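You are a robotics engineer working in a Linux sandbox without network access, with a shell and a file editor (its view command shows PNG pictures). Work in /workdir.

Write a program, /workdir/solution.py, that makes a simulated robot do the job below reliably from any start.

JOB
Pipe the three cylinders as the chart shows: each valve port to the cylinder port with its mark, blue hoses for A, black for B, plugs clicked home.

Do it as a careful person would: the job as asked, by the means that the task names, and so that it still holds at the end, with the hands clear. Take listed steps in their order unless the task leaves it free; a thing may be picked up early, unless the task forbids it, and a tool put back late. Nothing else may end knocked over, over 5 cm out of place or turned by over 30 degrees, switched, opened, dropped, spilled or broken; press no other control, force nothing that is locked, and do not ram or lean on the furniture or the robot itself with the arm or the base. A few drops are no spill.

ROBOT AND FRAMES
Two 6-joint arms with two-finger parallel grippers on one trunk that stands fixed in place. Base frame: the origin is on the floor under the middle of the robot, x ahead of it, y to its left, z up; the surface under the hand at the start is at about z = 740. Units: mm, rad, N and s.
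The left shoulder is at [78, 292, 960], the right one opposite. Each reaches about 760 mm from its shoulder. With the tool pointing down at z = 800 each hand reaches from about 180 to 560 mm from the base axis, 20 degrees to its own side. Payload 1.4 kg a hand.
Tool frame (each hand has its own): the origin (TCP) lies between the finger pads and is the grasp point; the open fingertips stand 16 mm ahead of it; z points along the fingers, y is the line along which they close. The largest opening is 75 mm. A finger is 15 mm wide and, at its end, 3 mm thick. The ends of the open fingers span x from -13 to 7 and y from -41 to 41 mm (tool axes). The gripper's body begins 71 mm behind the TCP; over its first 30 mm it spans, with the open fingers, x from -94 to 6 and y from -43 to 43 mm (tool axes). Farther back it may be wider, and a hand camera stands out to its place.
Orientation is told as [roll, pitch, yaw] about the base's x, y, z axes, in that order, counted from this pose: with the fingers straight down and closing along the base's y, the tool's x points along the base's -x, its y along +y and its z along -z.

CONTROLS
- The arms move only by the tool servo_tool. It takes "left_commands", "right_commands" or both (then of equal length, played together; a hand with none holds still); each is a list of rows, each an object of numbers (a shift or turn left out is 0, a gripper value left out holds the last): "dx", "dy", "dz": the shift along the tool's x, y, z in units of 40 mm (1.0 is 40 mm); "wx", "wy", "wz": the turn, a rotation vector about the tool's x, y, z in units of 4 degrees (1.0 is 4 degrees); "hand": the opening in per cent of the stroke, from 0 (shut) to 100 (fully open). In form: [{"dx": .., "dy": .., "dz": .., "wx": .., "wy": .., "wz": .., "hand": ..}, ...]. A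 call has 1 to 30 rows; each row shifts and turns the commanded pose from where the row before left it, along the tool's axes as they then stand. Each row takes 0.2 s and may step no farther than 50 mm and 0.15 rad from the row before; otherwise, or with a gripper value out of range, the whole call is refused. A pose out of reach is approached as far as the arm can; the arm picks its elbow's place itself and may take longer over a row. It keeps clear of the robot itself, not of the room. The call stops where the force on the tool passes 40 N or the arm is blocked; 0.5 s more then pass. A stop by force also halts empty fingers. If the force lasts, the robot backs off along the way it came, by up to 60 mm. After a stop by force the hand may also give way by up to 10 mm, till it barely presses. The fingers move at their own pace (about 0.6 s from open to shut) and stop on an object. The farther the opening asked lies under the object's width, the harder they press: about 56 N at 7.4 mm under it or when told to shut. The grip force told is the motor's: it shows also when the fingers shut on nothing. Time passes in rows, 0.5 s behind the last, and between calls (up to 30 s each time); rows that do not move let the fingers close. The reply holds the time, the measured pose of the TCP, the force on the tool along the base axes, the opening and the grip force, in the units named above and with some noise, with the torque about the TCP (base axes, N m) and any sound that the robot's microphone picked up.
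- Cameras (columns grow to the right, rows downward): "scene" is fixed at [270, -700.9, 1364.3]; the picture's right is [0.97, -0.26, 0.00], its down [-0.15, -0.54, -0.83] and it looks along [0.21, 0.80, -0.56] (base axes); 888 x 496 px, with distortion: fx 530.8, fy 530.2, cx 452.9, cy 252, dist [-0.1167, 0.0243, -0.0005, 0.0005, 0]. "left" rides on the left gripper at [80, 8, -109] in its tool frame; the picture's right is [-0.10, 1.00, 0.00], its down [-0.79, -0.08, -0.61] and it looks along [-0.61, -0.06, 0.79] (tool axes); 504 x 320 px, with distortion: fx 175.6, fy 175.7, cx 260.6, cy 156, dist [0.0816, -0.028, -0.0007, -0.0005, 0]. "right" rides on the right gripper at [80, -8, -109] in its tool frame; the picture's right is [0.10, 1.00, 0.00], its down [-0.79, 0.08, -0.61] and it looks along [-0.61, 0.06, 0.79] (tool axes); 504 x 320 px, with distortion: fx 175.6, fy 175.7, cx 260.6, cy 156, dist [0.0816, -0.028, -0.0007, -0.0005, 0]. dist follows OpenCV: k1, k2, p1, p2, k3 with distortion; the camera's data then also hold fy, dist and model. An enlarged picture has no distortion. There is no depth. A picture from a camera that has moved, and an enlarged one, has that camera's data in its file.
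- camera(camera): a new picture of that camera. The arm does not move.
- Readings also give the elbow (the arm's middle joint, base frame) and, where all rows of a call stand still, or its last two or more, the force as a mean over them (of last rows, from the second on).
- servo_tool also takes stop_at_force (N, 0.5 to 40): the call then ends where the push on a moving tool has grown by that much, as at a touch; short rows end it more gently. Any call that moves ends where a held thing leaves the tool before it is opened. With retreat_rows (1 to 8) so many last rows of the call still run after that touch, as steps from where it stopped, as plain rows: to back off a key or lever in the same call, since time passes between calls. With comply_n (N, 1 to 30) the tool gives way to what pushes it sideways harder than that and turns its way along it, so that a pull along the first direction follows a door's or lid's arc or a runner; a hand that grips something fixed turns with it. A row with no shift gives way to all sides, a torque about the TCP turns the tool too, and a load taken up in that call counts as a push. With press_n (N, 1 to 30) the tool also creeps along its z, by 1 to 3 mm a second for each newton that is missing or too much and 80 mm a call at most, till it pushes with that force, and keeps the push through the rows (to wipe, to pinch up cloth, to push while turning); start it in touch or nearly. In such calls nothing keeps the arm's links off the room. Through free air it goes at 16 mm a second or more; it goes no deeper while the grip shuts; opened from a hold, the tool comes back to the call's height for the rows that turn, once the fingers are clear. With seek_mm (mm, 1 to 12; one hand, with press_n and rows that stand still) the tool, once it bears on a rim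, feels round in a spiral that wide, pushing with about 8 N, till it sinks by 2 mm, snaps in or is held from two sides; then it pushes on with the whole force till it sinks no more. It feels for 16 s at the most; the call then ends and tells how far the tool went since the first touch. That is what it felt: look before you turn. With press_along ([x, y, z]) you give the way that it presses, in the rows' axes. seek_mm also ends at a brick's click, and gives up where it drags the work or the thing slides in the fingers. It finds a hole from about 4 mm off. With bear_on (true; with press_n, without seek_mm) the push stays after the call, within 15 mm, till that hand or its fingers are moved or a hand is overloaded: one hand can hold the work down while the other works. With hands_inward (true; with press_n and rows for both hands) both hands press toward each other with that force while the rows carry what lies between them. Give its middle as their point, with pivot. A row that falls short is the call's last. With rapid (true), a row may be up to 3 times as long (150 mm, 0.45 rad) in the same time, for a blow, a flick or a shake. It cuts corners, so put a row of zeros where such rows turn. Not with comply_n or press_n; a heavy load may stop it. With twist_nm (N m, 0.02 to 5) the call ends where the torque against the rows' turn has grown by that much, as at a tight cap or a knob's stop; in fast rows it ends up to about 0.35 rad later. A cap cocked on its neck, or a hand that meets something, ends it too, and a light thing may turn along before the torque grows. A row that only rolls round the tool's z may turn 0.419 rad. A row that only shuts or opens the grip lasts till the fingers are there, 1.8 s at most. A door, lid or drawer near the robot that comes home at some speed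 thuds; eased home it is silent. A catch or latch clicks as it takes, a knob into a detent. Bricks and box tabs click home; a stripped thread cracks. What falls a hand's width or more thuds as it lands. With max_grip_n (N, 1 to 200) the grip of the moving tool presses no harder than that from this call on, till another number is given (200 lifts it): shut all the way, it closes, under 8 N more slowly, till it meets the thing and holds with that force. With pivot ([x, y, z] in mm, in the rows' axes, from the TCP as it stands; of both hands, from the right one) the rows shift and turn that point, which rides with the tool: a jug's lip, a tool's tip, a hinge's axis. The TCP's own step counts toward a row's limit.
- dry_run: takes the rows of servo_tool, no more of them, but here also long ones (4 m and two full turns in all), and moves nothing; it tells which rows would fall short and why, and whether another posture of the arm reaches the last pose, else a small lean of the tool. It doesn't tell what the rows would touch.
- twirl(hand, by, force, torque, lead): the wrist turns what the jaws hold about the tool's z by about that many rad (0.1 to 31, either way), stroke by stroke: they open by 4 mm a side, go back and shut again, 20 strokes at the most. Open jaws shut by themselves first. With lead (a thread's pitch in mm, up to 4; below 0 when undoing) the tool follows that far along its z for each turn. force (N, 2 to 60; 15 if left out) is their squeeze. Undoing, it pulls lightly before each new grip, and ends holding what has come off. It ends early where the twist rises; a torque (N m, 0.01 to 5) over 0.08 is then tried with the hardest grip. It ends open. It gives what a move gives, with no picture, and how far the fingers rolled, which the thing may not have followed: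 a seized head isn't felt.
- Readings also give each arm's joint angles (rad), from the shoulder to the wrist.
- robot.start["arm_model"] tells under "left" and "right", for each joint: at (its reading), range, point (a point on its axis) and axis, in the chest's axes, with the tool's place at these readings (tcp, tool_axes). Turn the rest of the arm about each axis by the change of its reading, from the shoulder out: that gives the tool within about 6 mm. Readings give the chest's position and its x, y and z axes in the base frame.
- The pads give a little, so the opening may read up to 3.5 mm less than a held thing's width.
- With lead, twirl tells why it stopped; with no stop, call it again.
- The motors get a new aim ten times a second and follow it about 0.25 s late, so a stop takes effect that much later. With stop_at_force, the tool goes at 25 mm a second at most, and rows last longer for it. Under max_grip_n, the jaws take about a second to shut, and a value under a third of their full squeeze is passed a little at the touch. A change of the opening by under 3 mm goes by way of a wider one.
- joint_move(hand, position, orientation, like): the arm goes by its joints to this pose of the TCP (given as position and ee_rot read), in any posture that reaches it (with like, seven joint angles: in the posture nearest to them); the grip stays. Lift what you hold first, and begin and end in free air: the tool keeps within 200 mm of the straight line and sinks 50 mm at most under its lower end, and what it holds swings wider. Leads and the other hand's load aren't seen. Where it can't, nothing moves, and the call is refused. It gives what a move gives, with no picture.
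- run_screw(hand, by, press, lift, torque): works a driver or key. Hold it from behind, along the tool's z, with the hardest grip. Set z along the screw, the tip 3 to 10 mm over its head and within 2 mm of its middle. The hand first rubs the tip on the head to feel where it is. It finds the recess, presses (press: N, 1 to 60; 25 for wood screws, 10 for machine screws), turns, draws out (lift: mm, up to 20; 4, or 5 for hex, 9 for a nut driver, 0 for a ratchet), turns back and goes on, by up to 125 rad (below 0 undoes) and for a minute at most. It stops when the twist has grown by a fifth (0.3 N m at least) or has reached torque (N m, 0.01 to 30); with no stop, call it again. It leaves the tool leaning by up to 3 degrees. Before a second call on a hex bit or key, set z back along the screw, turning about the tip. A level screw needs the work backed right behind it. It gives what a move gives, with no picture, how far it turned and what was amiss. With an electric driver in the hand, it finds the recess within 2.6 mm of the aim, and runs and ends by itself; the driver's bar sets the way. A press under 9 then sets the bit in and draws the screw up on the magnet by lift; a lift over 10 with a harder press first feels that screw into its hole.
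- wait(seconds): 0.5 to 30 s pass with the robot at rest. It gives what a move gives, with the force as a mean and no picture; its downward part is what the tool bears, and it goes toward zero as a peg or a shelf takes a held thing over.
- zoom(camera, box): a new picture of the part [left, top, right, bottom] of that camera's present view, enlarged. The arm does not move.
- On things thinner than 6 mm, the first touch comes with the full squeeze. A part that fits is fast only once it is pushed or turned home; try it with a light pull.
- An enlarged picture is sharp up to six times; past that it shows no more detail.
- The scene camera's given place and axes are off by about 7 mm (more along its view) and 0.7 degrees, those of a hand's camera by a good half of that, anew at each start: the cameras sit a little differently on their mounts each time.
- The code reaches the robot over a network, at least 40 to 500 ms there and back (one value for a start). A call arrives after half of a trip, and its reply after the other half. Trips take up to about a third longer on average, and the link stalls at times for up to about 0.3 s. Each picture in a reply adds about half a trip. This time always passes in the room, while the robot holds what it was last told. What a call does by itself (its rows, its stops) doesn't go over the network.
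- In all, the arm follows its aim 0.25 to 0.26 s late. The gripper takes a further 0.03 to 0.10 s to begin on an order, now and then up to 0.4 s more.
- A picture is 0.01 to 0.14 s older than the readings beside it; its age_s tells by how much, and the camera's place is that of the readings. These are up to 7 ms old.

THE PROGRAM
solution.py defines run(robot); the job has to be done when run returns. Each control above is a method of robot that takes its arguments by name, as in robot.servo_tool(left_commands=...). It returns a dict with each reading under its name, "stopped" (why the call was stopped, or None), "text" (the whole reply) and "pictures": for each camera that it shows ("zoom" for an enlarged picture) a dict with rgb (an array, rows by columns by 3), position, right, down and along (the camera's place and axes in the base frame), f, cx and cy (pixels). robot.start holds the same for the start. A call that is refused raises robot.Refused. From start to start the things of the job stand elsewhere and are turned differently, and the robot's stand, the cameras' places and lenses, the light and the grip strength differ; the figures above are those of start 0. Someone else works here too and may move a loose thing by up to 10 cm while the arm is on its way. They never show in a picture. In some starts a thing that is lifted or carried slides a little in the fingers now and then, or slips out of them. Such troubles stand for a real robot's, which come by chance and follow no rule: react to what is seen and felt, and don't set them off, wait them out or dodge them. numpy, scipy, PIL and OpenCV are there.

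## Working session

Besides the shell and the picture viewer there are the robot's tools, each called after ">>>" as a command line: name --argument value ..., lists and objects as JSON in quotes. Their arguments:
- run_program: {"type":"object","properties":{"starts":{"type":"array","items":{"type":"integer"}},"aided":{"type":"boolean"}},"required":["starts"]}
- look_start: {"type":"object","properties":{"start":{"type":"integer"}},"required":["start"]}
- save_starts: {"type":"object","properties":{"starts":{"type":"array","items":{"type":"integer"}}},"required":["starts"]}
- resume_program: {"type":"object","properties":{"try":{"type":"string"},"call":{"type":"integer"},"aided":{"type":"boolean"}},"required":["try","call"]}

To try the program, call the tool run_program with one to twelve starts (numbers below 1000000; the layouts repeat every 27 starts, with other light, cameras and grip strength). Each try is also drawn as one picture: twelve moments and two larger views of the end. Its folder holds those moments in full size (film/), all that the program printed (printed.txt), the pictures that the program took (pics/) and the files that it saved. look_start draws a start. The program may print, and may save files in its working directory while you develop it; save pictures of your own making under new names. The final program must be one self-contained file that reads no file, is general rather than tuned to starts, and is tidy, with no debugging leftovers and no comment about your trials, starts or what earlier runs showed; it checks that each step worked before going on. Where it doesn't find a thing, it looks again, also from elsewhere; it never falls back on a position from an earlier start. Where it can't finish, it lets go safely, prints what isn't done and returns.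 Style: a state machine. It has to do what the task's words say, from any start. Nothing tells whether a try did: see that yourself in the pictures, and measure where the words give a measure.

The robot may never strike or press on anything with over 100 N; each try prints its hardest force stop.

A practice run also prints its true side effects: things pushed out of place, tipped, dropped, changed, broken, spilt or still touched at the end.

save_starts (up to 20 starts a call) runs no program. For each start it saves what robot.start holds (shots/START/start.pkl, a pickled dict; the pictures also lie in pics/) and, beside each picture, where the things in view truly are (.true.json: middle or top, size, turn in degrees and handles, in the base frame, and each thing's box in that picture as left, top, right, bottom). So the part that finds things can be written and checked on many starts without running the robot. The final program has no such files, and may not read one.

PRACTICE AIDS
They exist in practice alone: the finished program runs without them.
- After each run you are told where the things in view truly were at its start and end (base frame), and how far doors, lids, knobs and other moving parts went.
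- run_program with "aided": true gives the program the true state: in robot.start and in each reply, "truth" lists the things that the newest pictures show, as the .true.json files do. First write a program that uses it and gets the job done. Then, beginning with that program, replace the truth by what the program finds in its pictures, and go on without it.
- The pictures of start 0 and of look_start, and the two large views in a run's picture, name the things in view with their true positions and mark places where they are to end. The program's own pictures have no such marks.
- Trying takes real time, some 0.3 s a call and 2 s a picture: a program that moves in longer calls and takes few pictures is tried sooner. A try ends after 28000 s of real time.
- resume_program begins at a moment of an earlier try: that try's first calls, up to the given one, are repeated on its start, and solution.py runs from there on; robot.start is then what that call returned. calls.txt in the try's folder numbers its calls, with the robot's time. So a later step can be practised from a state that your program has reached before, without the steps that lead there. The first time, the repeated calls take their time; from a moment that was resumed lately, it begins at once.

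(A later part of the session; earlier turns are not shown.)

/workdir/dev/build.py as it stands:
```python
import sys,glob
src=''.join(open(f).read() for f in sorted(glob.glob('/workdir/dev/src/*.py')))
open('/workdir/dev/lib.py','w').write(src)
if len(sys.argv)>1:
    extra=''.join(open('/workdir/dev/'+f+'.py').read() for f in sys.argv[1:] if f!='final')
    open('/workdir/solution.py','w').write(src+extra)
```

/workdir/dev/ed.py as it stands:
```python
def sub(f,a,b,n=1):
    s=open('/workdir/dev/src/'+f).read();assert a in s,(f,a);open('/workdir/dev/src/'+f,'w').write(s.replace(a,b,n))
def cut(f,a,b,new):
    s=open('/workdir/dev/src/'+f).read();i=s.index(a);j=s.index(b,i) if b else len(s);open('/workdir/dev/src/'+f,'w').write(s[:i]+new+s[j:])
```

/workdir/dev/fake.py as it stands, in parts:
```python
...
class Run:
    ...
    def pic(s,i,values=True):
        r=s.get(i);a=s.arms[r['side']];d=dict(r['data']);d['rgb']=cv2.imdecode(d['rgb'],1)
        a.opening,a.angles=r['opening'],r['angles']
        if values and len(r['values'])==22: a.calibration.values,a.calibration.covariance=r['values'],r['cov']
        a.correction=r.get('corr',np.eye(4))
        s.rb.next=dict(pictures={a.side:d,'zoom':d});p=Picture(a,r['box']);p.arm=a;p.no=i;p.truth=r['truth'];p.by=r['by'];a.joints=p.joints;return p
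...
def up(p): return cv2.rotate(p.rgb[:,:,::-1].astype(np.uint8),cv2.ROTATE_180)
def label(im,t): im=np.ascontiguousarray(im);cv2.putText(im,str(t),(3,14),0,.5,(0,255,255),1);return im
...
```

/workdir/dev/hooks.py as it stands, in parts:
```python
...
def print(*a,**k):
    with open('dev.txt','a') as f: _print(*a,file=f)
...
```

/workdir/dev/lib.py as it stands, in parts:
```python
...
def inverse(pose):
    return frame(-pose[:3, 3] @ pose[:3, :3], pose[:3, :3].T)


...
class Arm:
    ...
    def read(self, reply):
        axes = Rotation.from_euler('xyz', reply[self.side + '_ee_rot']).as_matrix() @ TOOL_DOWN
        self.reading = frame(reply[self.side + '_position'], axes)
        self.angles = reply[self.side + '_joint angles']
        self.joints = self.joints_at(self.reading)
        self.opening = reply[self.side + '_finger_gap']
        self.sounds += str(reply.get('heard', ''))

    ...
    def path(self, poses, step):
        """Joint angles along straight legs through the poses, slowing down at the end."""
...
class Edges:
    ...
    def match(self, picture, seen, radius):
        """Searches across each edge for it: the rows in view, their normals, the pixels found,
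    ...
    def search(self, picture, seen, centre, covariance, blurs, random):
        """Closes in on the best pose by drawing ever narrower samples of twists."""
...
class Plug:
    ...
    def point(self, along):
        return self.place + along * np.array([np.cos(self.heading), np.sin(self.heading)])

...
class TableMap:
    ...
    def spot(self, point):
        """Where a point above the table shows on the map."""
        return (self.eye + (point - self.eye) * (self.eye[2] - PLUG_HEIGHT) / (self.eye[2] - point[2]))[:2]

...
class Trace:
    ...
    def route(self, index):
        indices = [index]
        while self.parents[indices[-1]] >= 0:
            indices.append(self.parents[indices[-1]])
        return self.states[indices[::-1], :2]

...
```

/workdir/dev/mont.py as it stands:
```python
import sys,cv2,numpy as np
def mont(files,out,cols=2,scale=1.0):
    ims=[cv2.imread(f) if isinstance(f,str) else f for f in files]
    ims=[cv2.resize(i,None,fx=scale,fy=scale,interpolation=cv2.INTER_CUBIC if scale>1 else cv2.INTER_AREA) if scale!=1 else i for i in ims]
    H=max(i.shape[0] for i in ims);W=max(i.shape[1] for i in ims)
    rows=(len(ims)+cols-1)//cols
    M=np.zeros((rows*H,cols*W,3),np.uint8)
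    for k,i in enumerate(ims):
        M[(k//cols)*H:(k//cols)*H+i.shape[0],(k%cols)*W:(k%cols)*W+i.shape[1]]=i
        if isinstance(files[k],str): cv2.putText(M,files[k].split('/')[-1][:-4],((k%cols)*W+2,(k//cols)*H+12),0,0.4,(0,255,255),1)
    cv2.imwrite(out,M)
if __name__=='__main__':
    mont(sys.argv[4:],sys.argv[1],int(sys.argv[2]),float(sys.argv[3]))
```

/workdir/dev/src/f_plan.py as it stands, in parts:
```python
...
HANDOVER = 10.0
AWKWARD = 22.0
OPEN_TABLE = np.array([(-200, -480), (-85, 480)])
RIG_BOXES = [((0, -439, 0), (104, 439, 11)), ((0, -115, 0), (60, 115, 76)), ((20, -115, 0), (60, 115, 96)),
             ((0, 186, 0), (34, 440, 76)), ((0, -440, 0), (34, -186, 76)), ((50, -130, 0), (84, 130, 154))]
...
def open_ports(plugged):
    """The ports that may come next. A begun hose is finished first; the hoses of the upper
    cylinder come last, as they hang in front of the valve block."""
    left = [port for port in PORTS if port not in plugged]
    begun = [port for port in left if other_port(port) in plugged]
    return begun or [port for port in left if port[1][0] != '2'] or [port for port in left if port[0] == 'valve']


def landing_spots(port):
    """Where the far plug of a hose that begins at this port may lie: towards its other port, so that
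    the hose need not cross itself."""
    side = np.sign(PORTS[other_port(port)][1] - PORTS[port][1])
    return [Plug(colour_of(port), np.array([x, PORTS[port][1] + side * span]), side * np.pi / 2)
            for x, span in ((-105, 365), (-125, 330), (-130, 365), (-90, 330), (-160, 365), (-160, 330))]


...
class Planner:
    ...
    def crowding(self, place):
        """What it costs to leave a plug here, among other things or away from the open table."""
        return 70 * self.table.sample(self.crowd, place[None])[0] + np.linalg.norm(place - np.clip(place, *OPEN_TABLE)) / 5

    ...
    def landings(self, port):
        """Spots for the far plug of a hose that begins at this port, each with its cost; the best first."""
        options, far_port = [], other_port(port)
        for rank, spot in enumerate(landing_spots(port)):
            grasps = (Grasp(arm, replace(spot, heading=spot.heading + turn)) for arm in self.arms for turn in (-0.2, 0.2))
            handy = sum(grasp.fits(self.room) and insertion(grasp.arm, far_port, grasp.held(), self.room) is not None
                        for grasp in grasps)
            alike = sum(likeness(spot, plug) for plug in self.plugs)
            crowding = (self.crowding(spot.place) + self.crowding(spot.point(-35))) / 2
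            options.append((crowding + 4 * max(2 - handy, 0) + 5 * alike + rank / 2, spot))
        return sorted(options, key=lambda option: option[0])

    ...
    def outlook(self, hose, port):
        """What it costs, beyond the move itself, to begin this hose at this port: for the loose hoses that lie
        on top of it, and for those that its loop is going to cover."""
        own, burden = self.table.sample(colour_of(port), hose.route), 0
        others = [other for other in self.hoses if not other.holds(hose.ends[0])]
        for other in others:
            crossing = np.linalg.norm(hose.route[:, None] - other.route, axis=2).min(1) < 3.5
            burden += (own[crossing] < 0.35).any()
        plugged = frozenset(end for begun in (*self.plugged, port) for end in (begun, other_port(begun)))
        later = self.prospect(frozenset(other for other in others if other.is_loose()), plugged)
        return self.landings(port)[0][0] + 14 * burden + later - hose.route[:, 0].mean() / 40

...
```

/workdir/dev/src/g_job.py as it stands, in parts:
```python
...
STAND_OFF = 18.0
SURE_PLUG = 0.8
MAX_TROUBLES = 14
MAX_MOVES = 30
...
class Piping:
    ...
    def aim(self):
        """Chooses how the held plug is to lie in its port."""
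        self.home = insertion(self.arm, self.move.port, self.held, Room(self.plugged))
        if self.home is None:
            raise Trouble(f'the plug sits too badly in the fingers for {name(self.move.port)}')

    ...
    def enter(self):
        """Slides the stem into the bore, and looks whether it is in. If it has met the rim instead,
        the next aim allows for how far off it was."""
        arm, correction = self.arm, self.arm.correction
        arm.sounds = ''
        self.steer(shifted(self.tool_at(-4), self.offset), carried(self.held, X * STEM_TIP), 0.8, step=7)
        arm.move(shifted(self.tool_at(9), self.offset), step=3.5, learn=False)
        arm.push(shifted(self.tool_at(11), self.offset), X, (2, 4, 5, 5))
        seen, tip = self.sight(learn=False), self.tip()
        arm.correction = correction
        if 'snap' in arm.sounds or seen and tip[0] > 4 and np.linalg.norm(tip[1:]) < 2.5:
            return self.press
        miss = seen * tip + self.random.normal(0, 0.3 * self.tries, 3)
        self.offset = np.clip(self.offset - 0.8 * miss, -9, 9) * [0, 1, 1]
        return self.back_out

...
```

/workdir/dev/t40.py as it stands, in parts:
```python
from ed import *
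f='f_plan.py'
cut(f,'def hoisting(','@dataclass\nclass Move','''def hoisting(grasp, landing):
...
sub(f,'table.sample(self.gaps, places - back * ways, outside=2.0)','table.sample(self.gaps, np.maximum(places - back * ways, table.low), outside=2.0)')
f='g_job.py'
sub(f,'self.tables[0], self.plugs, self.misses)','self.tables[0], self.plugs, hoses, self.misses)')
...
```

```bash
cd /workdir/dev; cp -r src src_bak7; cat > t50.py <<'E'
import glob,re,numpy as np
rows=[]
for d in sorted(glob.glob('/workdir/runs/03[0-3]*'))+sorted(glob.glob('/workdir/runs/02[6-9]*')):
    try: L=open(d+'/dev.txt').read().split('\n')
    except: continue
    cur=None
    for l in L:
        if l.startswith('align call'): cur=dict(d=d[-11:],off=None,tips=[],blocked=0)
        elif cur is None: continue
        elif l.startswith('   fit align') and cur['off'] is None: cur['off']=np.array(re.search(r'\[(.*?)\]',l).group(1).split(),float)
        elif l.startswith('   tip'): cur['tips'].append(np.array(re.search(r'\[(.*?)\]',l).group(1).split(),float))
        elif 'blocked' in l: cur['blocked']+=1
        elif l.startswith('HOME'): cur['res']=l.split()[1]+':'+l.split()[3];rows.append(cur);cur=None
        elif re.match(r'\w+: ',l): cur['res']=l[:50];rows.append(cur);cur=None
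rows=[r for r in rows if r['off'] is not None]
o=np.array([r['off'] for r in rows]);np.set_printoptions(precision=1,suppress=True,linewidth=200)
print(len(o),o.mean(0),o.std(0));print(np.sort(o[:,0])[:15],np.sort(o[:,0])[-8:])
for r in rows:
    if r['off'][0]<-4.5 or r['blocked'] or not re.match(r'[vc]\d[AB]:[01]',r['res']): print(r['d'],r['res'],r['off'],r['blocked'],*r['tips'][1:5])
E
python3 t50.py
```

```text
181 [-0.3 -0.  -0.8  0.8 -1.  -0.1] [2.7 0.4 1.4 7.6 2.3 0.4]
[-11.6 -10.1  -7.9  -7.4  -7.2  -6.8  -6.8  -5.7  -4.6  -4.3  -4.2  -4.   -4.   -3.9  -3.9] [3.4 3.6 3.9 4.  4.  4.2 5.3 8. ]
032_start12 v1B:0 [-3.4 -0.1 -0.4 -9.   1.4  0.2] 1 [7.8 0.1 0.2]
/032_start8 v3B:0 [-1.  -0.2  0.5 -1.7 -0.6 -0.4] 1 [ 8.5 -0.2  0.4]
033_start16 v1B:0 [-2.9  0.   0.2 -5.4  0.5 -0.1] 1 [ 7.7  0.4 -0.3]
033_start16 c1B:0 [ 0.7  0.1 -0.5  1.3 -0.6  0.4] 1 [7.5 0.6 0.5]
033_start16 c1A:0 [ 0.1 -0.1  0.1 10.9 -0.9  0.2] 1 [8.1 0.2 0.2]
033_start16 v3B:0 [ 1.3  0.4 -3.2 19.  -0.7 -0.1] 1 [ 8.3  0.5 -0.6]
033_start16 c3B:0 [ 4.   0.3 -0.3  5.3 -1.1 -0.7] 1 [ 9.1 -0.1 -0.2]
033_start16 v3A:0 [  0.4   0.3   0.  -11.1  -1.5  -0.4] 1 [ 6.1 -0.4 -0.3]
033_start16 c3A:3 [ 8.   0.9  4.8 13.2 -9.8  1.4] 3 [ 8.1  0.4 -0.1] [ 5.7  0.3 -0.4]
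033_start16 v2A:2 [-1.  -0.   0.2 12.4 -0.1 -0.2] 0 [ 0.6 -3.5 -0.5] [ 0.3 -0.   2.9] [7.9 0.4 0.1]
033_start16 v2B:0 [ 0.7  0.3 -0.5 -1.6 -0.5 -0.6] 1 [ 9.6  0.3 -0.6]
033_start16 c2B:0 [ 2.6  0.5 -0.4  5.3 -1.2 -0.7] 1 [ 6.7  0.2 -0.3]
033_start17 v3A:0 [ 1.1  0.5 -0.8  6.6 -1.8 -0.2] 1 [8.6 0.1 0.3]
033_start17 c3A:0 [  2.5   0.4  -0.5 -11.3  -1.9  -0.5] 1 [8.5 0.2 0.6]
033_start17 v3B:0 [ 2.2  0.6 -2.  -9.4 -0.5 -0.3] 1 [ 7.4  0.4 -0.4]
033_start17 c3B:0 [ 1.7  0.4 -0.7  9.3  0.2 -0.7] 1 [ 5.8 -0.   0.6]
033_start17 v1A:1 [-0.1 -0.  -0.3 11.4 -1.9  0.1] 1 [ 0.5  2.1 -4.8] [4.7 0.1 0.5]
033_start17 c1A:0 [-1.5  0.  -0.3 -0.7  0.2  0.5] 1 [7.8 0.  0.4]
033_start17 c1B:0 [  1.1   0.   -1.1 -12.9   0.9   0.6] 1 [6.3 0.6 0.9]
033_start17 c2B:0 [ 0.1  0.6 -2.2  3.7  1.  -0.4] 1 [ 8.2  0.4 -0.5]
033_start17 c2A:2 [-3.4 -0.   0.3 -0.6 -0.   0.3] 0 [-0.9 -1.6 -5.5] [-0.5  2.1  2.9] [4.8 0.3 0.8]
033_start18 v3A:0 [ 1.8  0.8  0.  -0.6 -0.7  0.1] 1 [ 8.8 -0.3  0.6]
033_start18 c3A:0 [ 0.3  0.6 -0.  -0.  -2.3 -0.2] 1 [8.7 0.1 0.3]
033_start18 back_out: the plug does not go into valve 3B [-11.6   0.6  -2.9  -6.1   1.5  -0.3] 5 [ 6.4 -0.2  0.2] [ 8.7 -0.2  0.3] [ 9.  -0.3  0.3]
033_start18 c3B:0 [ 2.2  0.4 -3.  10.7  0.2  0.1] 1 [ 8.  -0.3  1.1]
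033_start18 v3B:0 [ 2.2  0.2  2.  -6.4  2.3 -0. ] 1 [ 9.2 -0.4  0.3]
033_start18 v1A:0 [ -2.9  -0.4  -0.4 -13.1  -1.1  -0.1] 1 [ 7.7 -0.2  0.5]
033_start18 c1A:0 [-2.2 -0.3 -0.2 -0.2 -0.4  0.4] 1 [7.7 0.  0.2]
033_start18 c1B:0 [-1.4 -0.3 -1.   0.3  0.6  0.5] 1 [7.4 0.2 0.6]
033_start19 v3B:0 [ 2.5  0.1 -1.2 -1.4 -0.7 -0. ] 1 [10.9 -0.4 -0.4]
033_start19 c3B:0 [ 0.5  0.1 -1.5  0.2 -0.8 -0.5] 1 [ 5.2 -0.4  0.8]
033_start19 v3A:0 [ 0.5  0.  -0.3 -1.1 -1.8  0.1] 1 [ 8.7 -0.1  0.4]
033_start19 c3A:0 [ 1.1  0.1 -0.6 -0.1 -2.4 -0.3] 1 [ 8.9 -0.1  0.3]
033_start19 c1B:0 [ 3.  -0.3 -0.8  8.3 -0.3 -0.5] 1 [ 8.6  0.3 -0.4]
033_start19 v2A:0 [-1.8  0.2  0.3  3.2  0.1 -0.3] 1 [ 8.1 -0.2 -0.2]
033_start19 v2B:1 [ 2.6 -0.1 -1.5 11.3 -0.3  0.1] 1 [ 3.5  5.  -1.1] [ 8.   0.  -0.4]
033_start19 c2B:0 [-0.2 -0.3 -0.3 12.2 -0.5 -0.3] 1 [7.7 0.1 0.7]
033_start20 v3B:0 [-6.8 -0.1 -0.2 -4.6  0.7  0.4] 0 [ 8.9 -0.2 -0.5]
033_start20 c3B:0 [ 1.7 -0.1 -1.3 -0.4 -0.5 -0.2] 1 [ 9.  -0.6 -1.1]
033_start20 c3A:0 [ 3.2 -0.4 -0.7 -0.2 -2.4 -0.6] 1 [ 6.3 -0.8 -0.4]
033_start20 v1B:0 [ 1.2 -0.1 -1.6 -0.4 -0.3 -0. ] 1 [ 7.5  0.1 -0.7]
033_start20 c1B:0 [-0.4  0.1 -0.1  1.2 -0.4  0.5] 1 [8.1 0.6 0.3]
033_start20 c1A:0 [ 1.7 -0.  -0.3 10.6 -1.9  0.4] 1 [ 5.3  0.3 -0.1]
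033_start20 v1A:0 [-1.3  0.  -0.3 -3.5 -1.5 -0. ] 1 [8.1 0.2 0.3]
033_start20 v2A:0 [-4.6  0.1 -0.1 -9.1 -1.2 -0.1] 1 [ 7.8 -0.1 -0.2]
033_start20 c2B:0 [-7.9 -0.  -3.9 -3.  -0.4  0.4] 0 [ 9.1  0.  -0.4]
033_start21 v3B:0 [ -1.3   0.7  -3.5 -14.3   0.    0.1] 1 [10.   0.5 -1.2]
033_start21 c3B:0 [-0.6  0.4 -0.5 11.8 -0.6 -0.5] 1 [ 5.5 -0.3  0.1]
033_start21 v3A:0 [ -0.3   0.5  -0.6 -12.5  -1.4  -0.2] 1 [6.  0.  0.1]
033_start21 c3A:0 [-4.   0.6 -0.5 10.8 -1.1 -0.7] 1 [ 8.4  0.3 -0.7]
033_start21 align: the plug sits too badly in the fingers for  [ -1.5  -0.5  -5.1  -7.7 -18.4  -1.7] 0
033_start21 c1B:0 [  0.7  -0.4  -0.3 -12.7  -2.3  -0.3] 1 [7.9 0.6 0.4]
033_start21 v1B:0 [-4.2  0.7 -3.   8.6  1.4 -0.2] 1 [ 8.5  0.2 -0. ]
033_start21 v2A:0 [-1.9  0.5 -0.4  1.2 -0.8 -0.2] 1 [ 9.4  0.2 -0.6]
033_start21 v2B:0 [ 0.6  0.7 -1.2  2.1  0.6 -0.2] 1 [ 6.2  0.5 -0.5]
033_start21 c2B:0 [ 4.2  0.4  0.3 -9.4 -1.4 -0.7] 1 [7.9 0.1 0.3]
033_start23 v3A:0 [-0.1  0.2  0.1 11.5 -1.6  0.3] 1 [ 8.8 -0.2  0.1]
033_start23 c3A:0 [ 1.5 -0.   0.4  0.9 -1.9 -0.6] 1 [ 8.3  0.1 -0.3]
033_start23 v1B:0 [-0.3 -0.  -0.4 13.9  0.4 -0.2] 1 [ 7.5 -0.   0.4]
033_start23 c1B:0 [ 1.2 -0.1 -1.8 -1.5 -0.3  0.6] 1 [5.  0.9 0.3]
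033_start23 c3B:0 [-3.1  0.1 -2.9  4.3 -0.5 -0.7] 1 [ 7.5 -0.2 -0.2]
033_start23 v3B:0 [ 2.5  0.4 -0.9 -0.5  0.2  0. ] 1 [ 7.9 -0.2 -0.8]
033_start23 c1A:0 [-2.8  0.2 -0.1 11.2 -1.   0.3] 1 [ 5.8 -0.1 -0.2]
033_start23 v1A:3 [-3.6  0.1 -2.2  4.5 -8.4 -0.4] 1 [1.2 3.7 2.9] [ 1.  -2.9 -6. ] [0.7 0.5 2.5] [7.1 0.3 0.3]
033_start23 v2B:0 [ 5.3  0.1  0.2 -0.1 -0.6  0.1] 1 [8.6 0.3 0.1]
033_start24 v3A:0 [-0.9  0.1  0.1 -0.7 -1.5 -0.4] 1 [ 8.8 -0.4 -0.1]
033_start24 c3A:0 [ 0.3  0.1  0.2 12.7 -2.1 -0.4] 1 [ 9.   0.2 -0.3]
033_start24 v3B:0 [-3.9  0.1  0.6  9.6  0.7 -0.7] 1 [ 9.2 -0.1 -0.1]
033_start24 c3B:0 [ 1.   0.1  1.   8.1 -1.3 -0.5] 1 [8.5 0.  0.1]
033_start24 v1B:0 [ -1.   -0.6  -4.1 -16.7  -0.7  -0.4] 1 [ 7.6  0.1 -0.6]
033_start24 c1B:0 [-0.7 -0.4 -0.6 -0.7 -0.1  0.3] 1 [7.9 0.5 0.4]
033_start24 c1A:4 [ 0.8  0.3  0.2 11.3 -1.5 -0.2] 0 [ 1.4 -1.3 -2.9] [1.6 2.8 2.9] [1.5 1.6 4.7] [ 1.2 -2.6 -6.6]
026_start10 v3B:0 [-0.  -0.2 -1.3 10.3  1.3 -0.4] 1 [ 7.3 -0.  -0.1]
026_start11 v1B:0 [-1.4 -0.4 -0.9 -0.8  0.9 -0.2] 1 [ 8.4 -0.6 -1.1]
026_start12 v1B:0 [-2.6 -0.1 -0.5  3.3  0.4  0.2] 1 [ 5.4 -0.2  0.2]
026_start12 c1B:0 [-0.9 -0.5  0.5  5.1 -0.9  0.6] 1 [5.9 0.6 0.6]
026_start12 v1A:0 [-3.  -0.4 -0.2  0.4 -0.8  0.1] 1 [ 7.1 -0.2  0.4]
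/026_start3 v3A:0 [-2.1 -0.3 -0.4 -3.2 -2.6  0.1] 1 [5.  0.  0.3]
/026_start3 c3A:0 [-0.3 -0.4 -0.8 11.4 -1.4  0. ] 1 [ 8.6 -0.1  0.2]
/026_start3 enter: the plug slipped from the fingers [ 2.3 -1.6 -9.1 -4.6  1.8 -1. ] 0 [ 2.8  2.  -2.9] [ 3.5 -3.2 -0.1] [ 3.7 -0.8  1. ]
/026_start3 c1B:0 [  1.5  -0.9  -0.7 -10.4  -0.6   0.2] 1 [7.1 0.6 0. ]
/026_start3 v3B:0 [ 1.1 -0.5 -2.2 -0.7 -1.6 -0.1] 1 [ 6.9 -0.1 -0.9]
/026_start7 v3A:0 [ 0.8  0.1 -0.7 -0.3 -1.6  0.2] 1 [ 8.9 -0.2  0. ]
/026_start7 c3A:0 [  0.3   0.2  -0.3 -12.3  -1.3  -0.1] 1 [ 7.9 -0.  -0.1]
/026_start7 v3B:0 [ 1.1  0.  -0.9 12.4 -0.2  0.2] 1 [ 5.8 -0.4  0.2]
/026_start7 c3B:0 [-0.1  0.1 -1.2  0.9  0.4 -0.2] 1 [ 8.2  0.4 -0. ]
/026_start7 v1A:0 [-0.9 -0.1 -0.5  5.4 -1.   0.3] 1 [7.7 0.2 0.2]
/026_start7 c1A:0 [-1.  -0.2 -0.6 -1.6 -0.2  0.5] 1 [ 7.3 -0.1  0.5]
/026_start7 c1B:0 [ 1.7 -0.5 -2.3 -0.7 -0.6  0.1] 1 [5.3 0.1 0.2]
/026_start7 back_out: the plug does not go into valve 2A [-10.1  -0.4  -0.2   5.9  -2.6  -0.1] 2 [5.5 0.1 0.1] [0.2 1.  2.6] [ 0.5  1.3 -5. ] [ 0.3  2.4 -0.3]
/026_start8 v3B:0 [-0.5 -0.2  0.3 12.3  0.8 -0.1] 1 [ 8.4 -0.1  0.2]
/026_start8 c3B:0 [-1.  -0.1 -0.  10.5 -0.2 -0.7] 1 [ 8.9 -0.4  0.3]
/026_start8 v3A:0 [-0.8 -0.2  0.5 -1.  -0.8 -0.2] 1 [ 8.5 -0.6  0.4]
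027_start10 v3B:0 [-1.3 -0.  -1.2 -0.4  1.9  0.1] 1 [ 7.3  0.  -0.1]
027_start10 c3B:0 [ 0.6 -0.3 -0.2  0.6 -1.  -0.2] 1 [5.8 0.1 1. ]
027_start10 v3A:0 [ 0.9 -0.4  0.   0.  -2.7  0.1] 1 [ 8.  -0.1  0.5]
027_start10 c3A:0 [ 0.5 -0.3 -0.4  0.5 -1.8 -0.1] 1 [ 8.2 -0.4  0.4]
027_start12 v1A:0 [-6.8 -0.2 -0.   4.2  0.2 -0.1] 1 [7.2 0.  0.5]
027_start12 c1A:0 [-0.1 -0.1 -0.   1.4 -0.8  0.7] 1 [ 7.9 -0.3  0.6]
027_start12 c1B:0 [-1.4 -0.   0.1  0.9  0.3  0. ] 1 [6.8 0.2 0.8]
027_start12 v3B:1 [-2.5  0.6 -1.2  7.4  1.1  0.1] 1 [ 1.8 -2.1 -2.1] [ 6.3 -0.4  0.3]
027_start12 c3B:0 [ 0.8  0.6 -0.8  2.4  0.8  0.3] 1 [ 7.5 -0.6 -0.1]
027_start12 v3A:0 [ 1.2  0.5 -1.1 12.5 -1.3  0.7] 1 [ 6.2 -0.   0.4]
027_start12 c3A:0 [  2.4   0.5  -0.8 -12.   -1.9   0. ] 1 [ 8.3 -0.4  0.2]
027_start12 v2B:0 [ 3.   0.6 -1.7 13.2 -0.6  0.5] 1 [ 9.3 -0.1 -0.2]
027_start14 v3B:0 [-1.1  0.2  0.  11.2  0.4 -0.1] 1 [9.4 0.3 0. ]
027_start14 c3B:0 [ 3.2  0.7 -1.8  1.8 -0.3 -0.1] 1 [ 8.2 -0.  -0.9]
027_start14 c3A:0 [  2.5   0.4  -0.1 -12.1  -2.1  -0.4] 1 [ 9.2  0.2 -0.2]
027_start14 v1B:0 [ 3.9 -0.  -1.5  1.3 -0.  -0.4] 1 [8.3 0.3 0.3]
027_start14 c1B:0 [ 1.  -0.  -1.2 -0.3  0.3  0.3] 1 [5.3 0.6 0.3]
027_start14 v1A:0 [ -3.9   0.1  -0.2 -10.5  -0.5  -0.3] 1 [7.8 0.2 0.3]
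027_start15 v3A:0 [-0.4  0.1 -0.6 -0.3 -2.  -0.3] 1 [ 7.8 -0.2 -0. ]
027_start15 c3A:0 [-7.4  0.2 -2.8  4.6 -2.5 -0.7] 1 [8.1 0.1 0.2]
027_start15 v3B:0 [-4.3 -0.1 -0.4 -3.1 -0.3 -0.7] 1 [ 7.8 -0.7 -0.2]
027_start15 c3B:0 [-2.1  0.4 -4.9  9.3  0.3  0.2] 1 [ 6.7 -0.6 -0.5]
027_start15 v1B:1 [  1.8  -0.3  -0.5 -12.   -1.9  -0.4] 1 [ 3.5 -4.4  7.5] [ 8.1 -0.  -1. ]
027_start15 c1B:0 [  3.   -0.1  -0.3 -13.2  -1.9  -0. ] 1 [ 9.1  0.7 -0.6]
027_start15 align: the plug sits too badly in the fingers for  [ -0.1  -0.4  -2.4  -2.4 -17.   -0.5] 0
027_start15 c1A:3 [ -1.1   0.1  -0.7 -12.8  -1.8  -0.4] 1 [ 0.6 -1.5 -6.6] [11.9  0.2 13.8] [ 0.5  2.2 -8.6] [ 7.3 -0.5  0.4]
027_start15 v1A:0 [-0.1 -0.1 -0.6  0.2 -0.4 -0.8] 1 [ 8.1 -0.2  0.3]
027_start15 v2A:0 [  0.7  -0.4   0.3 -11.8  -1.1  -0.4] 1 [ 8.   0.1 -0.2]
027_start15 v2B:0 [-3.7 -0.2 -0.5 -0.9  0.2 -0.7] 1 [11.3  0.1 -1. ]
027_start15 c2B:0 [-0.9 -0.  -0.6  0.2 -1.5 -0.7] 1 [5.1 0.  0.4]
027_start15 c2A:3 [-2.3  0.  -0.2 -1.  -1.2  0. ] 0 [-0.6  1.6 -2. ] [-0.1  0.9  8.5] [-0.1 -1.  -8.7] [ 7.5 -0.2  0.2]
/027_start3 v3A:0 [-1.2 -0.2 -0.5 -1.4 -1.5  0.2] 1 [ 7.3 -0.1  0.2]
/027_start3 c3A:0 [ 0.3 -0.2 -0.4 12.2 -2.2  0.2] 1 [8.6 0.  0.1]
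/027_start3 v3B:0 [-0.3 -0.4 -1.8 -3.  -0.5 -0.1] 1 [ 8.2 -0.4 -1.2]
/027_start7 v3A:0 [ 0.6  0.1 -0.9 -0.8 -1.9  0.2] 1 [ 8.7 -0.1 -0.1]
/027_start7 c3A:0 [  1.8   0.2  -1.2 -11.5  -2.5  -0.2] 1 [ 8.1 -0.3  0.4]
/027_start7 v3B:0 [-0.7  0.4 -5.6  3.6  1.5 -0.5] 1 [ 6.7 -0.   0.1]
/027_start7 c3B:0 [ 2.7  0.3 -1.2 13.9  0.4 -0.2] 1 [6.1 0.3 0.4]
/027_start7 v1A:0 [-7.2 -0.4  0.6  5.1  0.5 -0.1] 0 [7.7 0.2 0.2]
/027_start7 c1A:0 [-2.8 -0.4 -0.3  2.7 -1.2  0.2] 1 [ 5.  -0.2  0.6]
/027_start7 c1B:0 [  0.2  -0.3  -0.6 -11.8  -0.5  -0.2] 1 [ 7.5 -0.   0.4]
/027_start7 v2B:2 [-2.4  0.3 -0.5 -3.3  0.3  0.2] 1 [ 1.6  0.8 -4.6] [1.4 2.6 1.7] [ 5.9 -0.3  0.1]
/027_start7 c2A:0 [-5.7 -0.4 -0.3  8.5 -0.1  0.1] 0 [ 4.6 -0.2  0.8]
/027_start8 v3B:0 [-0.4 -0.1  0.5 -1.3 -0.2 -0.2] 1 [ 8.5 -0.3  0.5]
/027_start8 c3B:0 [-0.4 -0.1 -0.3 -0.2 -0.5 -0.6] 1 [ 6.  -0.6  0.5]
/027_start8 v3A:0 [-1.5 -0.2  0.5 -1.8 -1.6 -0.2] 1 [ 6.3 -0.5 -0. ]
/027_start8 c3A:0 [ 2.5 -0.   0.4 -0.1 -1.7 -0.2] 1 [ 8.2 -0.2  0.1]
/027_start8 v1B:2 [ 2.5 -0.6 -3.9 -5.2 -4.1 -0.3] 0 [ 2.7 -2.5 -1.7] [2.1 1.7 1.9] [ 7.4  0.1 -0.8]
/027_start8 c1B:0 [ 2.  -0.4 -4.  -2.8 -6.4  0.3] 1 [ 8.8  0.9 -0.4]
/027_start8 v1A:0 [-2.6 -0.2 -1.9  9.1 -0.9  0.5] 1 [ 7.6  0.4 -0. ]
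```

```bash
cd /workdir/dev; cat > /tmp/e.py <<'E'
import sys;sys.path.insert(0,'/workdir/dev')
from ed import *
sub('f_plan.py',"AWKWARD = 22.0\n","AWKWARD = 22.0\nCYLINDER_FIRST = 20.0\n")
sub('f_plan.py',"return self.landings(port)[0][0] + 14 * burden + later - hose.route[:, 0].mean() / 40",
"return (self.landings(port)[0][0] + 14 * burden + later - hose.route[:, 0].mean() / 40\n                + CYLINDER_FIRST * (port[0] == 'cylinder'))")
sub('f_plan.py',"(-160, 365), (-160, 330))]","(-160, 365), (-180, 365))]")
sub('f_plan.py',"crowding = (self.crowding(spot.place) + self.crowding(spot.point(-35))) / 2","crowding = np.mean([self.crowding(spot.point(along)) for along in (0, -30, -60)])")
sub('f_plan.py','''    """The ports that may come next. A begun hose is finished first; the hoses of the upper
    cylinder come last, as they hang in front of the valve block."""''','''    """The ports that may come next. A begun hose is finished first; the hoses of the upper
    cylinder come last and begin at the valve, as they hang in front of it."""''')
sub('g_job.py',"self.offset - 0.8 * miss","self.offset - 0.55 * miss")
sub('g_job.py',"""        if self.home is None:
""","""        if self.home is None or inverse(self.held)[0, 3] > FOREMOST_HOLD:
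""")
sub('g_job.py',"SURE_PLUG = 0.8\n","FOREMOST_HOLD = 1.0\nSURE_PLUG = 0.8\n")
E
python3 /tmp/e.py; python3 build.py; for s in 19 20 21 23; do grep -E "^(PLAN|HOME|[a-z_]+: )" ../runs/033_start$s/dev.txt | cut -c1-135 | grep -v "sw 0 ln 0 t 30 gc 0.0 -> [cv][13]" | grep -v HOME | tail -n +2 | awk -v s=$s '{print s, $0}' | grep -E "DRAG|: |[AB] bl|none|c[13][AB] None.*land" ; done
```

```text
19 PLAN 1s right blu(-127,-104,-91|0.00) sw 180 ln 0 t 30 gc 0.0 -> DRAG blu(-80,-100,-96|0.00) c 4 land blu(-80,-100,-96|0.00) pic 229
19 PLAN 2s left bla(-139,343,79|0.90) sw 0 ln 0 t 30 gc 0.0 -> v2B bla(-185,330,70|0.00) c 17  pic 317
19 PLAN 2s left bla(-186,339,72|0.92) sw 0 ln 0 t 30 gc 0.0 -> v2B bla(-110,270,70|0.00) c 17  pic 330
20 PLAN 1s left blu(-185,-305,-69|0.92) sw 0 ln 0 t 30 gc 4.1 -> c1A None c 31 land blu(-105,-165,-90|0.00) pic 244
20 PLAN 1s right blu(-138,-119,-87|0.00) sw 180 ln 0 t 30 gc 0.0 -> DRAG blu(-80,-125,-96|0.00) c 5 land blu(-80,-125,-96|0.00) pic 287
20 PLAN 1s right blu(-108,-93,-89|0.00) sw 180 ln 0 t 30 gc 0.0 -> DRAG blu(-120,-25,-108|0.00) c 8 land blu(-120,-25,-108|0.00) pic 302
20 PLAN none 1 pic 333
20 PLAN 3s left blu(-206,-16,-83|0.00) sw 0 ln 0 t 30 gc 0.0 -> DRAG blu(-120,0,-110|0.00) c 7 land blu(-120,0,-110|0.00) pic 344
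20 PLAN 1s left blu(-180,162,-125|0.00) sw 180 ln 0 t 30 gc 0.0 -> DRAG blu(-80,250,123|0.00) c 17 land blu(-79,249,123|0.00) pic 357
20 PLAN 2s left blu(-166,288,-126|0.00) sw 180 ln 0 t 30 gc 0.0 -> DRAG blu(-120,325,120|0.00) c 7 land blu(-120,325,120|0.00) pic 370
20 pick: the plug is not where it was seen
20 PLAN 2s left bla(-90,267,85|0.58) sw 180 ln 0 t 30 gc 9.9 -> v2B bla(-185,0,70|0.00) c 25  pic 493
20 PLAN 1s right bla(-244,-307,-143|0.70) sw 192 ln 0 t -17 gc 12.6 -> c2B bla(-185,-360,-100|0.00) c 23  pic 535
21 align: the plug sits too badly in the fingers for valve 1B
21 PLAN 4s right blu(-132,156,90|0.96) sw 0 ln 0 t 30 gc 0.1 -> v1A blu(-110,60,35|0.00) c 28  pic 164
21 PLAN 2s left bla(-157,358,87|0.93) sw -12 ln -0 t 30 gc 1.3 -> v2B bla(-110,360,70|0.00) c 18  pic 331
21 PLAN 3s left bla(-108,367,68|0.87) sw 0 ln 0 t 30 gc 0.0 -> v2B bla(-185,360,70|0.00) c 17  pic 344
21 hoist: the right arm was held back on its way
23 pick: the fingers shut to 0 mm, not on the plug alone
23 PLAN 5s right bla(-80,225,90|0.85) sw 0 ln -22 t 30 gc 10.6 -> c3B None c 47 land bla(-105,21,90|0.00) pic 194
23 PLAN none 1 pic 227
23 pick: the plug is not where it was seen
23 PLAN none 1 pic 261
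23 pick: the plug is not where it was seen
23 PLAN 2s right bla(-84,-85,79|0.00) sw 0 ln 0 t 30 gc 0.0 -> DRAG bla(-80,-94,98|0.00) c 7 land bla(-80,-94,98|0.00) pic 287
23 pick: the left arm was held back on its way
23 lay_down: the left arm was held back on its way
23 PLAN 16s left blu(-133,305,49|0.00) sw 0 ln 0 t 30 gc 0.0 -> DRAG blu(-120,344,103|0.00) c 2 land blu(-120,344,103|0.00) pic 428
23 PLAN 2s left bla(-180,279,91|0.86) sw 180 ln 0 t 30 gc 0.0 -> v2B bla(-135,-30,70|0.00) c 17  pic 464
23 pick: the right arm was held back on its way
```

```bash
cd /workdir/dev; python3 pw.py 033_start19:317v 033_start19:330v 033_start21:331v 033_start21:344v 033_start24:296v 033_start23:194v 2>&1 | cut -c1-170
```

```text
033_start19:317
   bla(-139,343,79) v2B out 7 land 3 | D r sw0 t30 gc11 bla(-180,-384,-90) c19 | H l sw0 t30 gc0 bla(-185,330,70) c10
   bla(-222,-108,-100) v2B out 7 land 3 | D r sw24 t30 gc21 bla(-180,-384,-90) c21 | H r sw24 t30 gc21 bla(-160,0,-35) c31
  -> bla(-139,343,79) v2B l sw0 t30 gc0 bla(-185,330,70) c17 0s
033_start19:330
   bla(-186,339,72) v2B out 8 land 3 | D r sw0 t30 gc8 bla(-180,-384,-90) c16 | H l sw0 t30 gc0 bla(-110,270,70) c10
   bla(-221,-102,-111) v2B out 8 land 3 | D - | H r sw0 t-17 gc33 bla(-110,-270,-100) c43
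  -> bla(-186,339,72) v2B l sw0 t30 gc0 bla(-110,270,70) c18 0s
033_start21:331
   bla(-157,358,87) v2B out 7 land 3 | D r sw0 t30 gc3 bla(-180,-384,-90) c11 | H l sw-12 t30 gc1 bla(-110,360,70) c11
   bla(-188,-99,-92) v2B out 7 land 3 | D r sw12 t30 gc30 bla(-180,-384,-90) c30 | H r sw12 t30 gc30 bla(-135,-30,-70) c40
  -> bla(-157,358,87) v2B l sw-12 t30 gc1 bla(-110,360,70) c18 0s
033_start21:344
   bla(-108,367,68) v2B out 7 land 3 | D r sw0 t30 gc7 bla(-180,-384,-90) c15 | H l sw0 t30 gc0 bla(-185,360,70) c10
   bla(-185,-81,-94) v2B out 7 land 3 | D r sw24 t30 gc36 bla(-180,-384,-90) c36 | H r sw0 t6 gc35 bla(-135,-30,-70) c45
  -> bla(-108,367,68) v2B l sw0 t30 gc0 bla(-185,360,70) c17 0s
033_start24:296
   blu(-200,173,91) v1A out 58 land 1 | D - | H r sw0 t30 gc2 blu(-185,270,70) c12
   blu(-200,173,91) c1A out 87 land 11 | D r sw0 t30 gc2 blu(-90,-130,-90) c10 | H r sw0 t30 gc2 blu(-185,240,70) c12
   blu(-123,-318,-89) v1A out 56 land 1 | D - | H r sw168 t30 gc33 blu(-110,30,-100) c43
   blu(-123,-318,-89) c1A out 86 land 11 | D r sw0 t30 gc32 blu(-90,-130,-90) c32 | H r sw0 t30 gc32 blu(-185,-360,-70) c42
   blu(-189,-287,-89) v1A out 58 land 1 | D - | H r sw168 t30 gc1 blu(-110,30,-100) c11
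   blu(-189,-287,-89) c1A out 87 land 11 | D r sw0 t30 gc0 blu(-90,-130,-90) c0 | H r sw0 t30 gc0 blu(-185,-360,-70) c10
   blu(-156,141,98) v1A out 56 land 1 | D - | H r sw0 t30 gc35 blu(-185,270,70) c45
   blu(-156,141,98) c1A out 86 land 11 | D r sw0 t30 gc35 blu(-90,-130,-90) c43 | H r sw0 t30 gc35 blu(-185,240,100) c45
  -> blu(-189,-287,-89) v1A r sw168 t30 gc1 blu(-110,30,-100) c69 1s
033_start23:194
   blu(-205,175,92) v1A out 57 land 1 | D - | H l sw-12 t6 gc3 blu(-185,360,70) c13
   blu(-205,175,92) c1A out 81 land 5 | D r sw0 t30 gc3 blu(-105,-165,-90) c11 | H l sw-12 t6 gc3 blu(-185,360,70) c13
   blu(-121,180,87) v1A out 63 land 1 | D l sw-12 t30 gc1 blu(-125,425,90) c1 | H l sw-12 t30 gc1 blu(-160,360,70) c11
   blu(-121,180,87) c1A out 87 land 5 | D l sw-12 t30 gc1 blu(-105,-165,-90) c9 | H l sw-12 t30 gc1 blu(-160,360,70) c11
   bla(-180,280,89) v3B out 41 land 0 | D r sw0 t30 gc12 bla(-105,-460,-90) c20 | H r sw0 t30 gc12 bla(-160,-330,70) c22
   bla(-180,280,89) c3B out 67 land 6 | D r sw0 t30 gc12 bla(-105,21,90) c12 | H r sw0 t30 gc12 bla(-160,-360,70) c22
   bla(-80,225,90) v3B out 31 land 0 | D r sw0 t30 gc11 bla(-105,-460,-90) c19 | H r sw0 t30 gc11 bla(-135,-330,70) c21
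   bla(-80,225,90) c3B out 57 land 6 | D r sw0 t30 gc11 bla(-105,21,90) c11 | H r sw0 t30 gc11 bla(-110,-360,70) c21
   blu(-188,-284,-89) v1A out 57 land 1 | D l sw-12 t30 gc13 blu(-125,425,90) c21 | H r sw0 t30 gc0 blu(-110,-150,-70) c10
   blu(-188,-284,-89) c1A out 81 land 5 | D r sw0 t30 gc0 blu(-105,-165,-90) c0 | H r sw0 t30 gc0 blu(-160,-330,-70) c10
   blu(-118,-278,-81) v1A out 63 land 1 | D - | H r sw0 t30 gc17 blu(-110,-150,-70) c27
   blu(-118,-278,-81) c1A out 87 land 5 | D r sw0 t30 gc17 blu(-105,-165,-90) c17 | H r sw0 t30 gc17 blu(-135,-330,-70) c27
   bla(-179,-177,-88) v3B out 41 land 0 | D r sw12 t30 gc35 bla(-105,-460,-90) c35 | H r sw12 t30 gc35 bla(-160,-330,-70) c45
   bla(-179,-177,-88) c3B out 67 land 6 | D r sw12 t30 gc35 bla(-105,21,90) c43 | H r sw12 t30 gc35 bla(-160,-360,-70) c45
   bla(-36,-230,-76) v3B out 31 land 0 | D - | H r sw168 t30 gc38 bla(-110,-360,-100) c48
   bla(-36,-230,-76) c3B out 57 land 6 | D - | H r sw168 t30 gc38 bla(-110,-360,-100) c48
  -> bla(-80,225,90) v3B r sw0 t30 gc11 bla(-105,-460,-90) c50 1s
```

View /workdir/v/a.png

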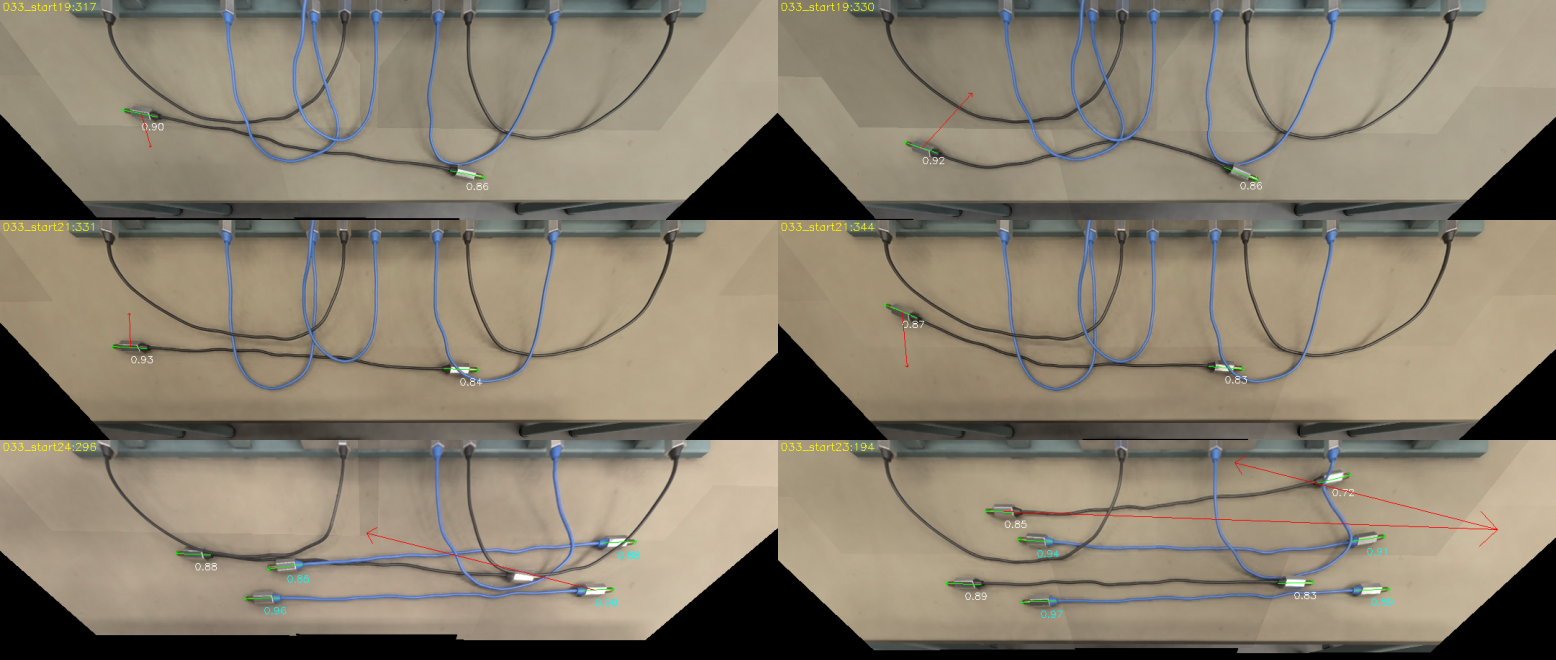

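```bash
cd /workdir/dev; cat fake.py | head -60; grep -B3 "not where it was seen" ../runs/03*/dev.txt | grep "fit pick" | cut -c1-150
```

```text
import sys,pickle;sys.path.insert(0,'/workdir/dev')
from lib import *
np.set_printoptions(precision=2,suppress=True,linewidth=170)
class Fake:
    class Refused(Exception): pass
    def __init__(s,start): s.start=start;s.next=None
    def camera(s,camera): return s.next or s.start
    def zoom(s,camera,box): return s.next
def start(n): return pickle.load(open(f'/workdir/shots/{n}/start.pkl','rb'))
def draw(pic,edges,seen,s=2,flip=True):
    im=cv2.resize(pic.rgb[:,:,::-1].astype(np.uint8),None,fx=s,fy=s,interpolation=cv2.INTER_CUBIC)
    rows,px,n,sc=edges.in_view(pic,seen)
    for (a,b),k in zip(px,rows[:,12]): cv2.circle(im,(int((a+.5)*s),int((b+.5)*s)),1,[(0,0,255),(0,255,0),(255,255,0),(255,0,255)][int(k)],-1)
    return cv2.rotate(im,cv2.ROTATE_180) if flip else im
import glob,os
class Run:
    def __init__(s,name):
        s.dir=sorted(glob.glob(f'/workdir/runs/{name}'))[0];s.files=sorted(glob.glob(s.dir+'/rec/*.pkl'))
        s.rb=Fake(s.get(0)['start']);s.arms={h:Arm(s.rb,h) for h in('left','right')}
    def get(s,i): return pickle.load(open(s.files[i],'rb'))
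    def kind(s,k): return [i for i,f in enumerate(s.files) if f.endswith('_'+k+'.pkl')]
    def pic(s,i,values=True):
        r=s.get(i);a=s.arms[r['side']];d=dict(r['data']);d['rgb']=cv2.imdecode(d['rgb'],1)
        a.opening,a.angles=r['opening'],r['angles']
        if values and len(r['values'])==22: a.calibration.values,a.calibration.covariance=r['values'],r['cov']
        a.correction=r.get('corr',np.eye(4))
        s.rb.next=dict(pictures={a.side:d,'zoom':d});p=Picture(a,r['box']);p.arm=a;p.no=i;p.truth=r['truth'];p.by=r['by'];a.joints=p.joints;return p
from mont import mont
def mapimg(M,plugs=(),s=1.3,rgb=None):
    L=M.layers;im=np.dstack([L['blue']+L['steel']*.6+L['table']*.25,L['brass']+L['steel']*.6+L['table']*.25,L['black']+L['brass']+L['steel']*.6+L['table']*.25]) if rgb is None else rgb
    im=np.ascontiguousarray(cv2.resize((np.clip(im,0,1)*255).astype(np.uint8)[::-1,::-1],None,fx=s,fy=s));H,W=M.known.shape
    M.f=f=lambda p:(int((W-.5-(p[1]-M.low[1]))*s),int((H-.5-(p[0]-M.low[0]))*s))
    for p in plugs: cv2.arrowedLine(im,f(p.point(-22)),f(p.point(27)),(0,255,0),1);cv2.putText(im,'%.2f'%p.score,f(p.place+[-22,0]),0,.45,(255,255,255) if p.colour=='black' else (255,255,0),1)
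    return im
def up(p): return cv2.rotate(p.rgb[:,:,::-1].astype(np.uint8),cv2.ROTATE_180)
def label(im,t): im=np.ascontiguousarray(im);cv2.putText(im,str(t),(3,14),0,.5,(0,255,255),1);return im
def survey_at(R,first):
    ids=[i for i in R.kind('pic') if i>=first][:7];ps=[R.pic(i) for i in ids];a=ps[0].arm
    l=R.get([i for i in R.kind('loc') if i>first][0]);a.calibration.values,a.correction=l['values'],l['corr']
    views=[(p,a.camera(p.joints)) for p in ps[::-1]];M=TableMap(views,(-330,-560),(20,560));M.views=views;M.plugged=R.get(first)['plugged'];M.truth=ps[0].truth;return M
def surveys(R): return [i for i in R.kind('pic') if (r:=R.get(i))['by']=='survey' and r['box'] is None]
def rgbmap(M):
    H,W=M.known.shape;xs,ys=np.meshgrid(np.arange(H)+M.low[0],np.arange(W)+M.low[1],indexing='ij');pts=np.dstack([xs,ys,np.full(xs.shape,8.)]);col=np.zeros(pts.shape,np.float32)
    for p,cam in M.views[::-1]:
        px=p.pixels(carried(inverse(cam),pts)).astype(np.float32);sh=p.shows(px,1);col[sh]=cv2.remap(p.rgb,px,None,cv2.INTER_LINEAR)[sh]
    return (col[...,::-1]/255)**.8
../runs/033_start20/dev.txt-   fit pick 462 0.37 [ 2.4 -5.5 -0.8  8.1 -0.5 14.5] bla(-88,-182,-106|0.77)
../runs/033_start23/dev.txt-   fit pick 238 0.35 [-3.7 14.9  6.   4.  -0.5  1.7] bla(-76,83,94|0.80)
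../runs/033_start23/dev.txt-   fit pick 272 0.34 [-8.6  7.1  0.3 -7.  13.2 -5.2] bla(-76,83,94|0.83)
../runs/033_start24/dev.txt-   fit pick 600 0.25 [-1.9 -5.4  3.   5.4  5.3 13.1] blu(-73,-161,-137|0.92)
../runs/033_start24/dev.txt-   fit pick 631 0.23 [-0.4 -2.4 -4.8  2.5  0.5  0.8] blu(-72,-162,-137|0.92)
```

```bash
cd /workdir/dev; cat > t51.py <<'E'
from fake import *
ims=[]
for run,no in (('033_start20',462),('033_start23',238),('033_start24',600)):
    R=Run(run)
    for k in (no-2,no):
        p=R.pic(k);ims.append(label(cv2.resize(up(p),(504,320)),run+':%d'%k))
mont(ims,'/workdir/v/a.png',2)
E
python3 t51.py
```

```text
(no output)
```

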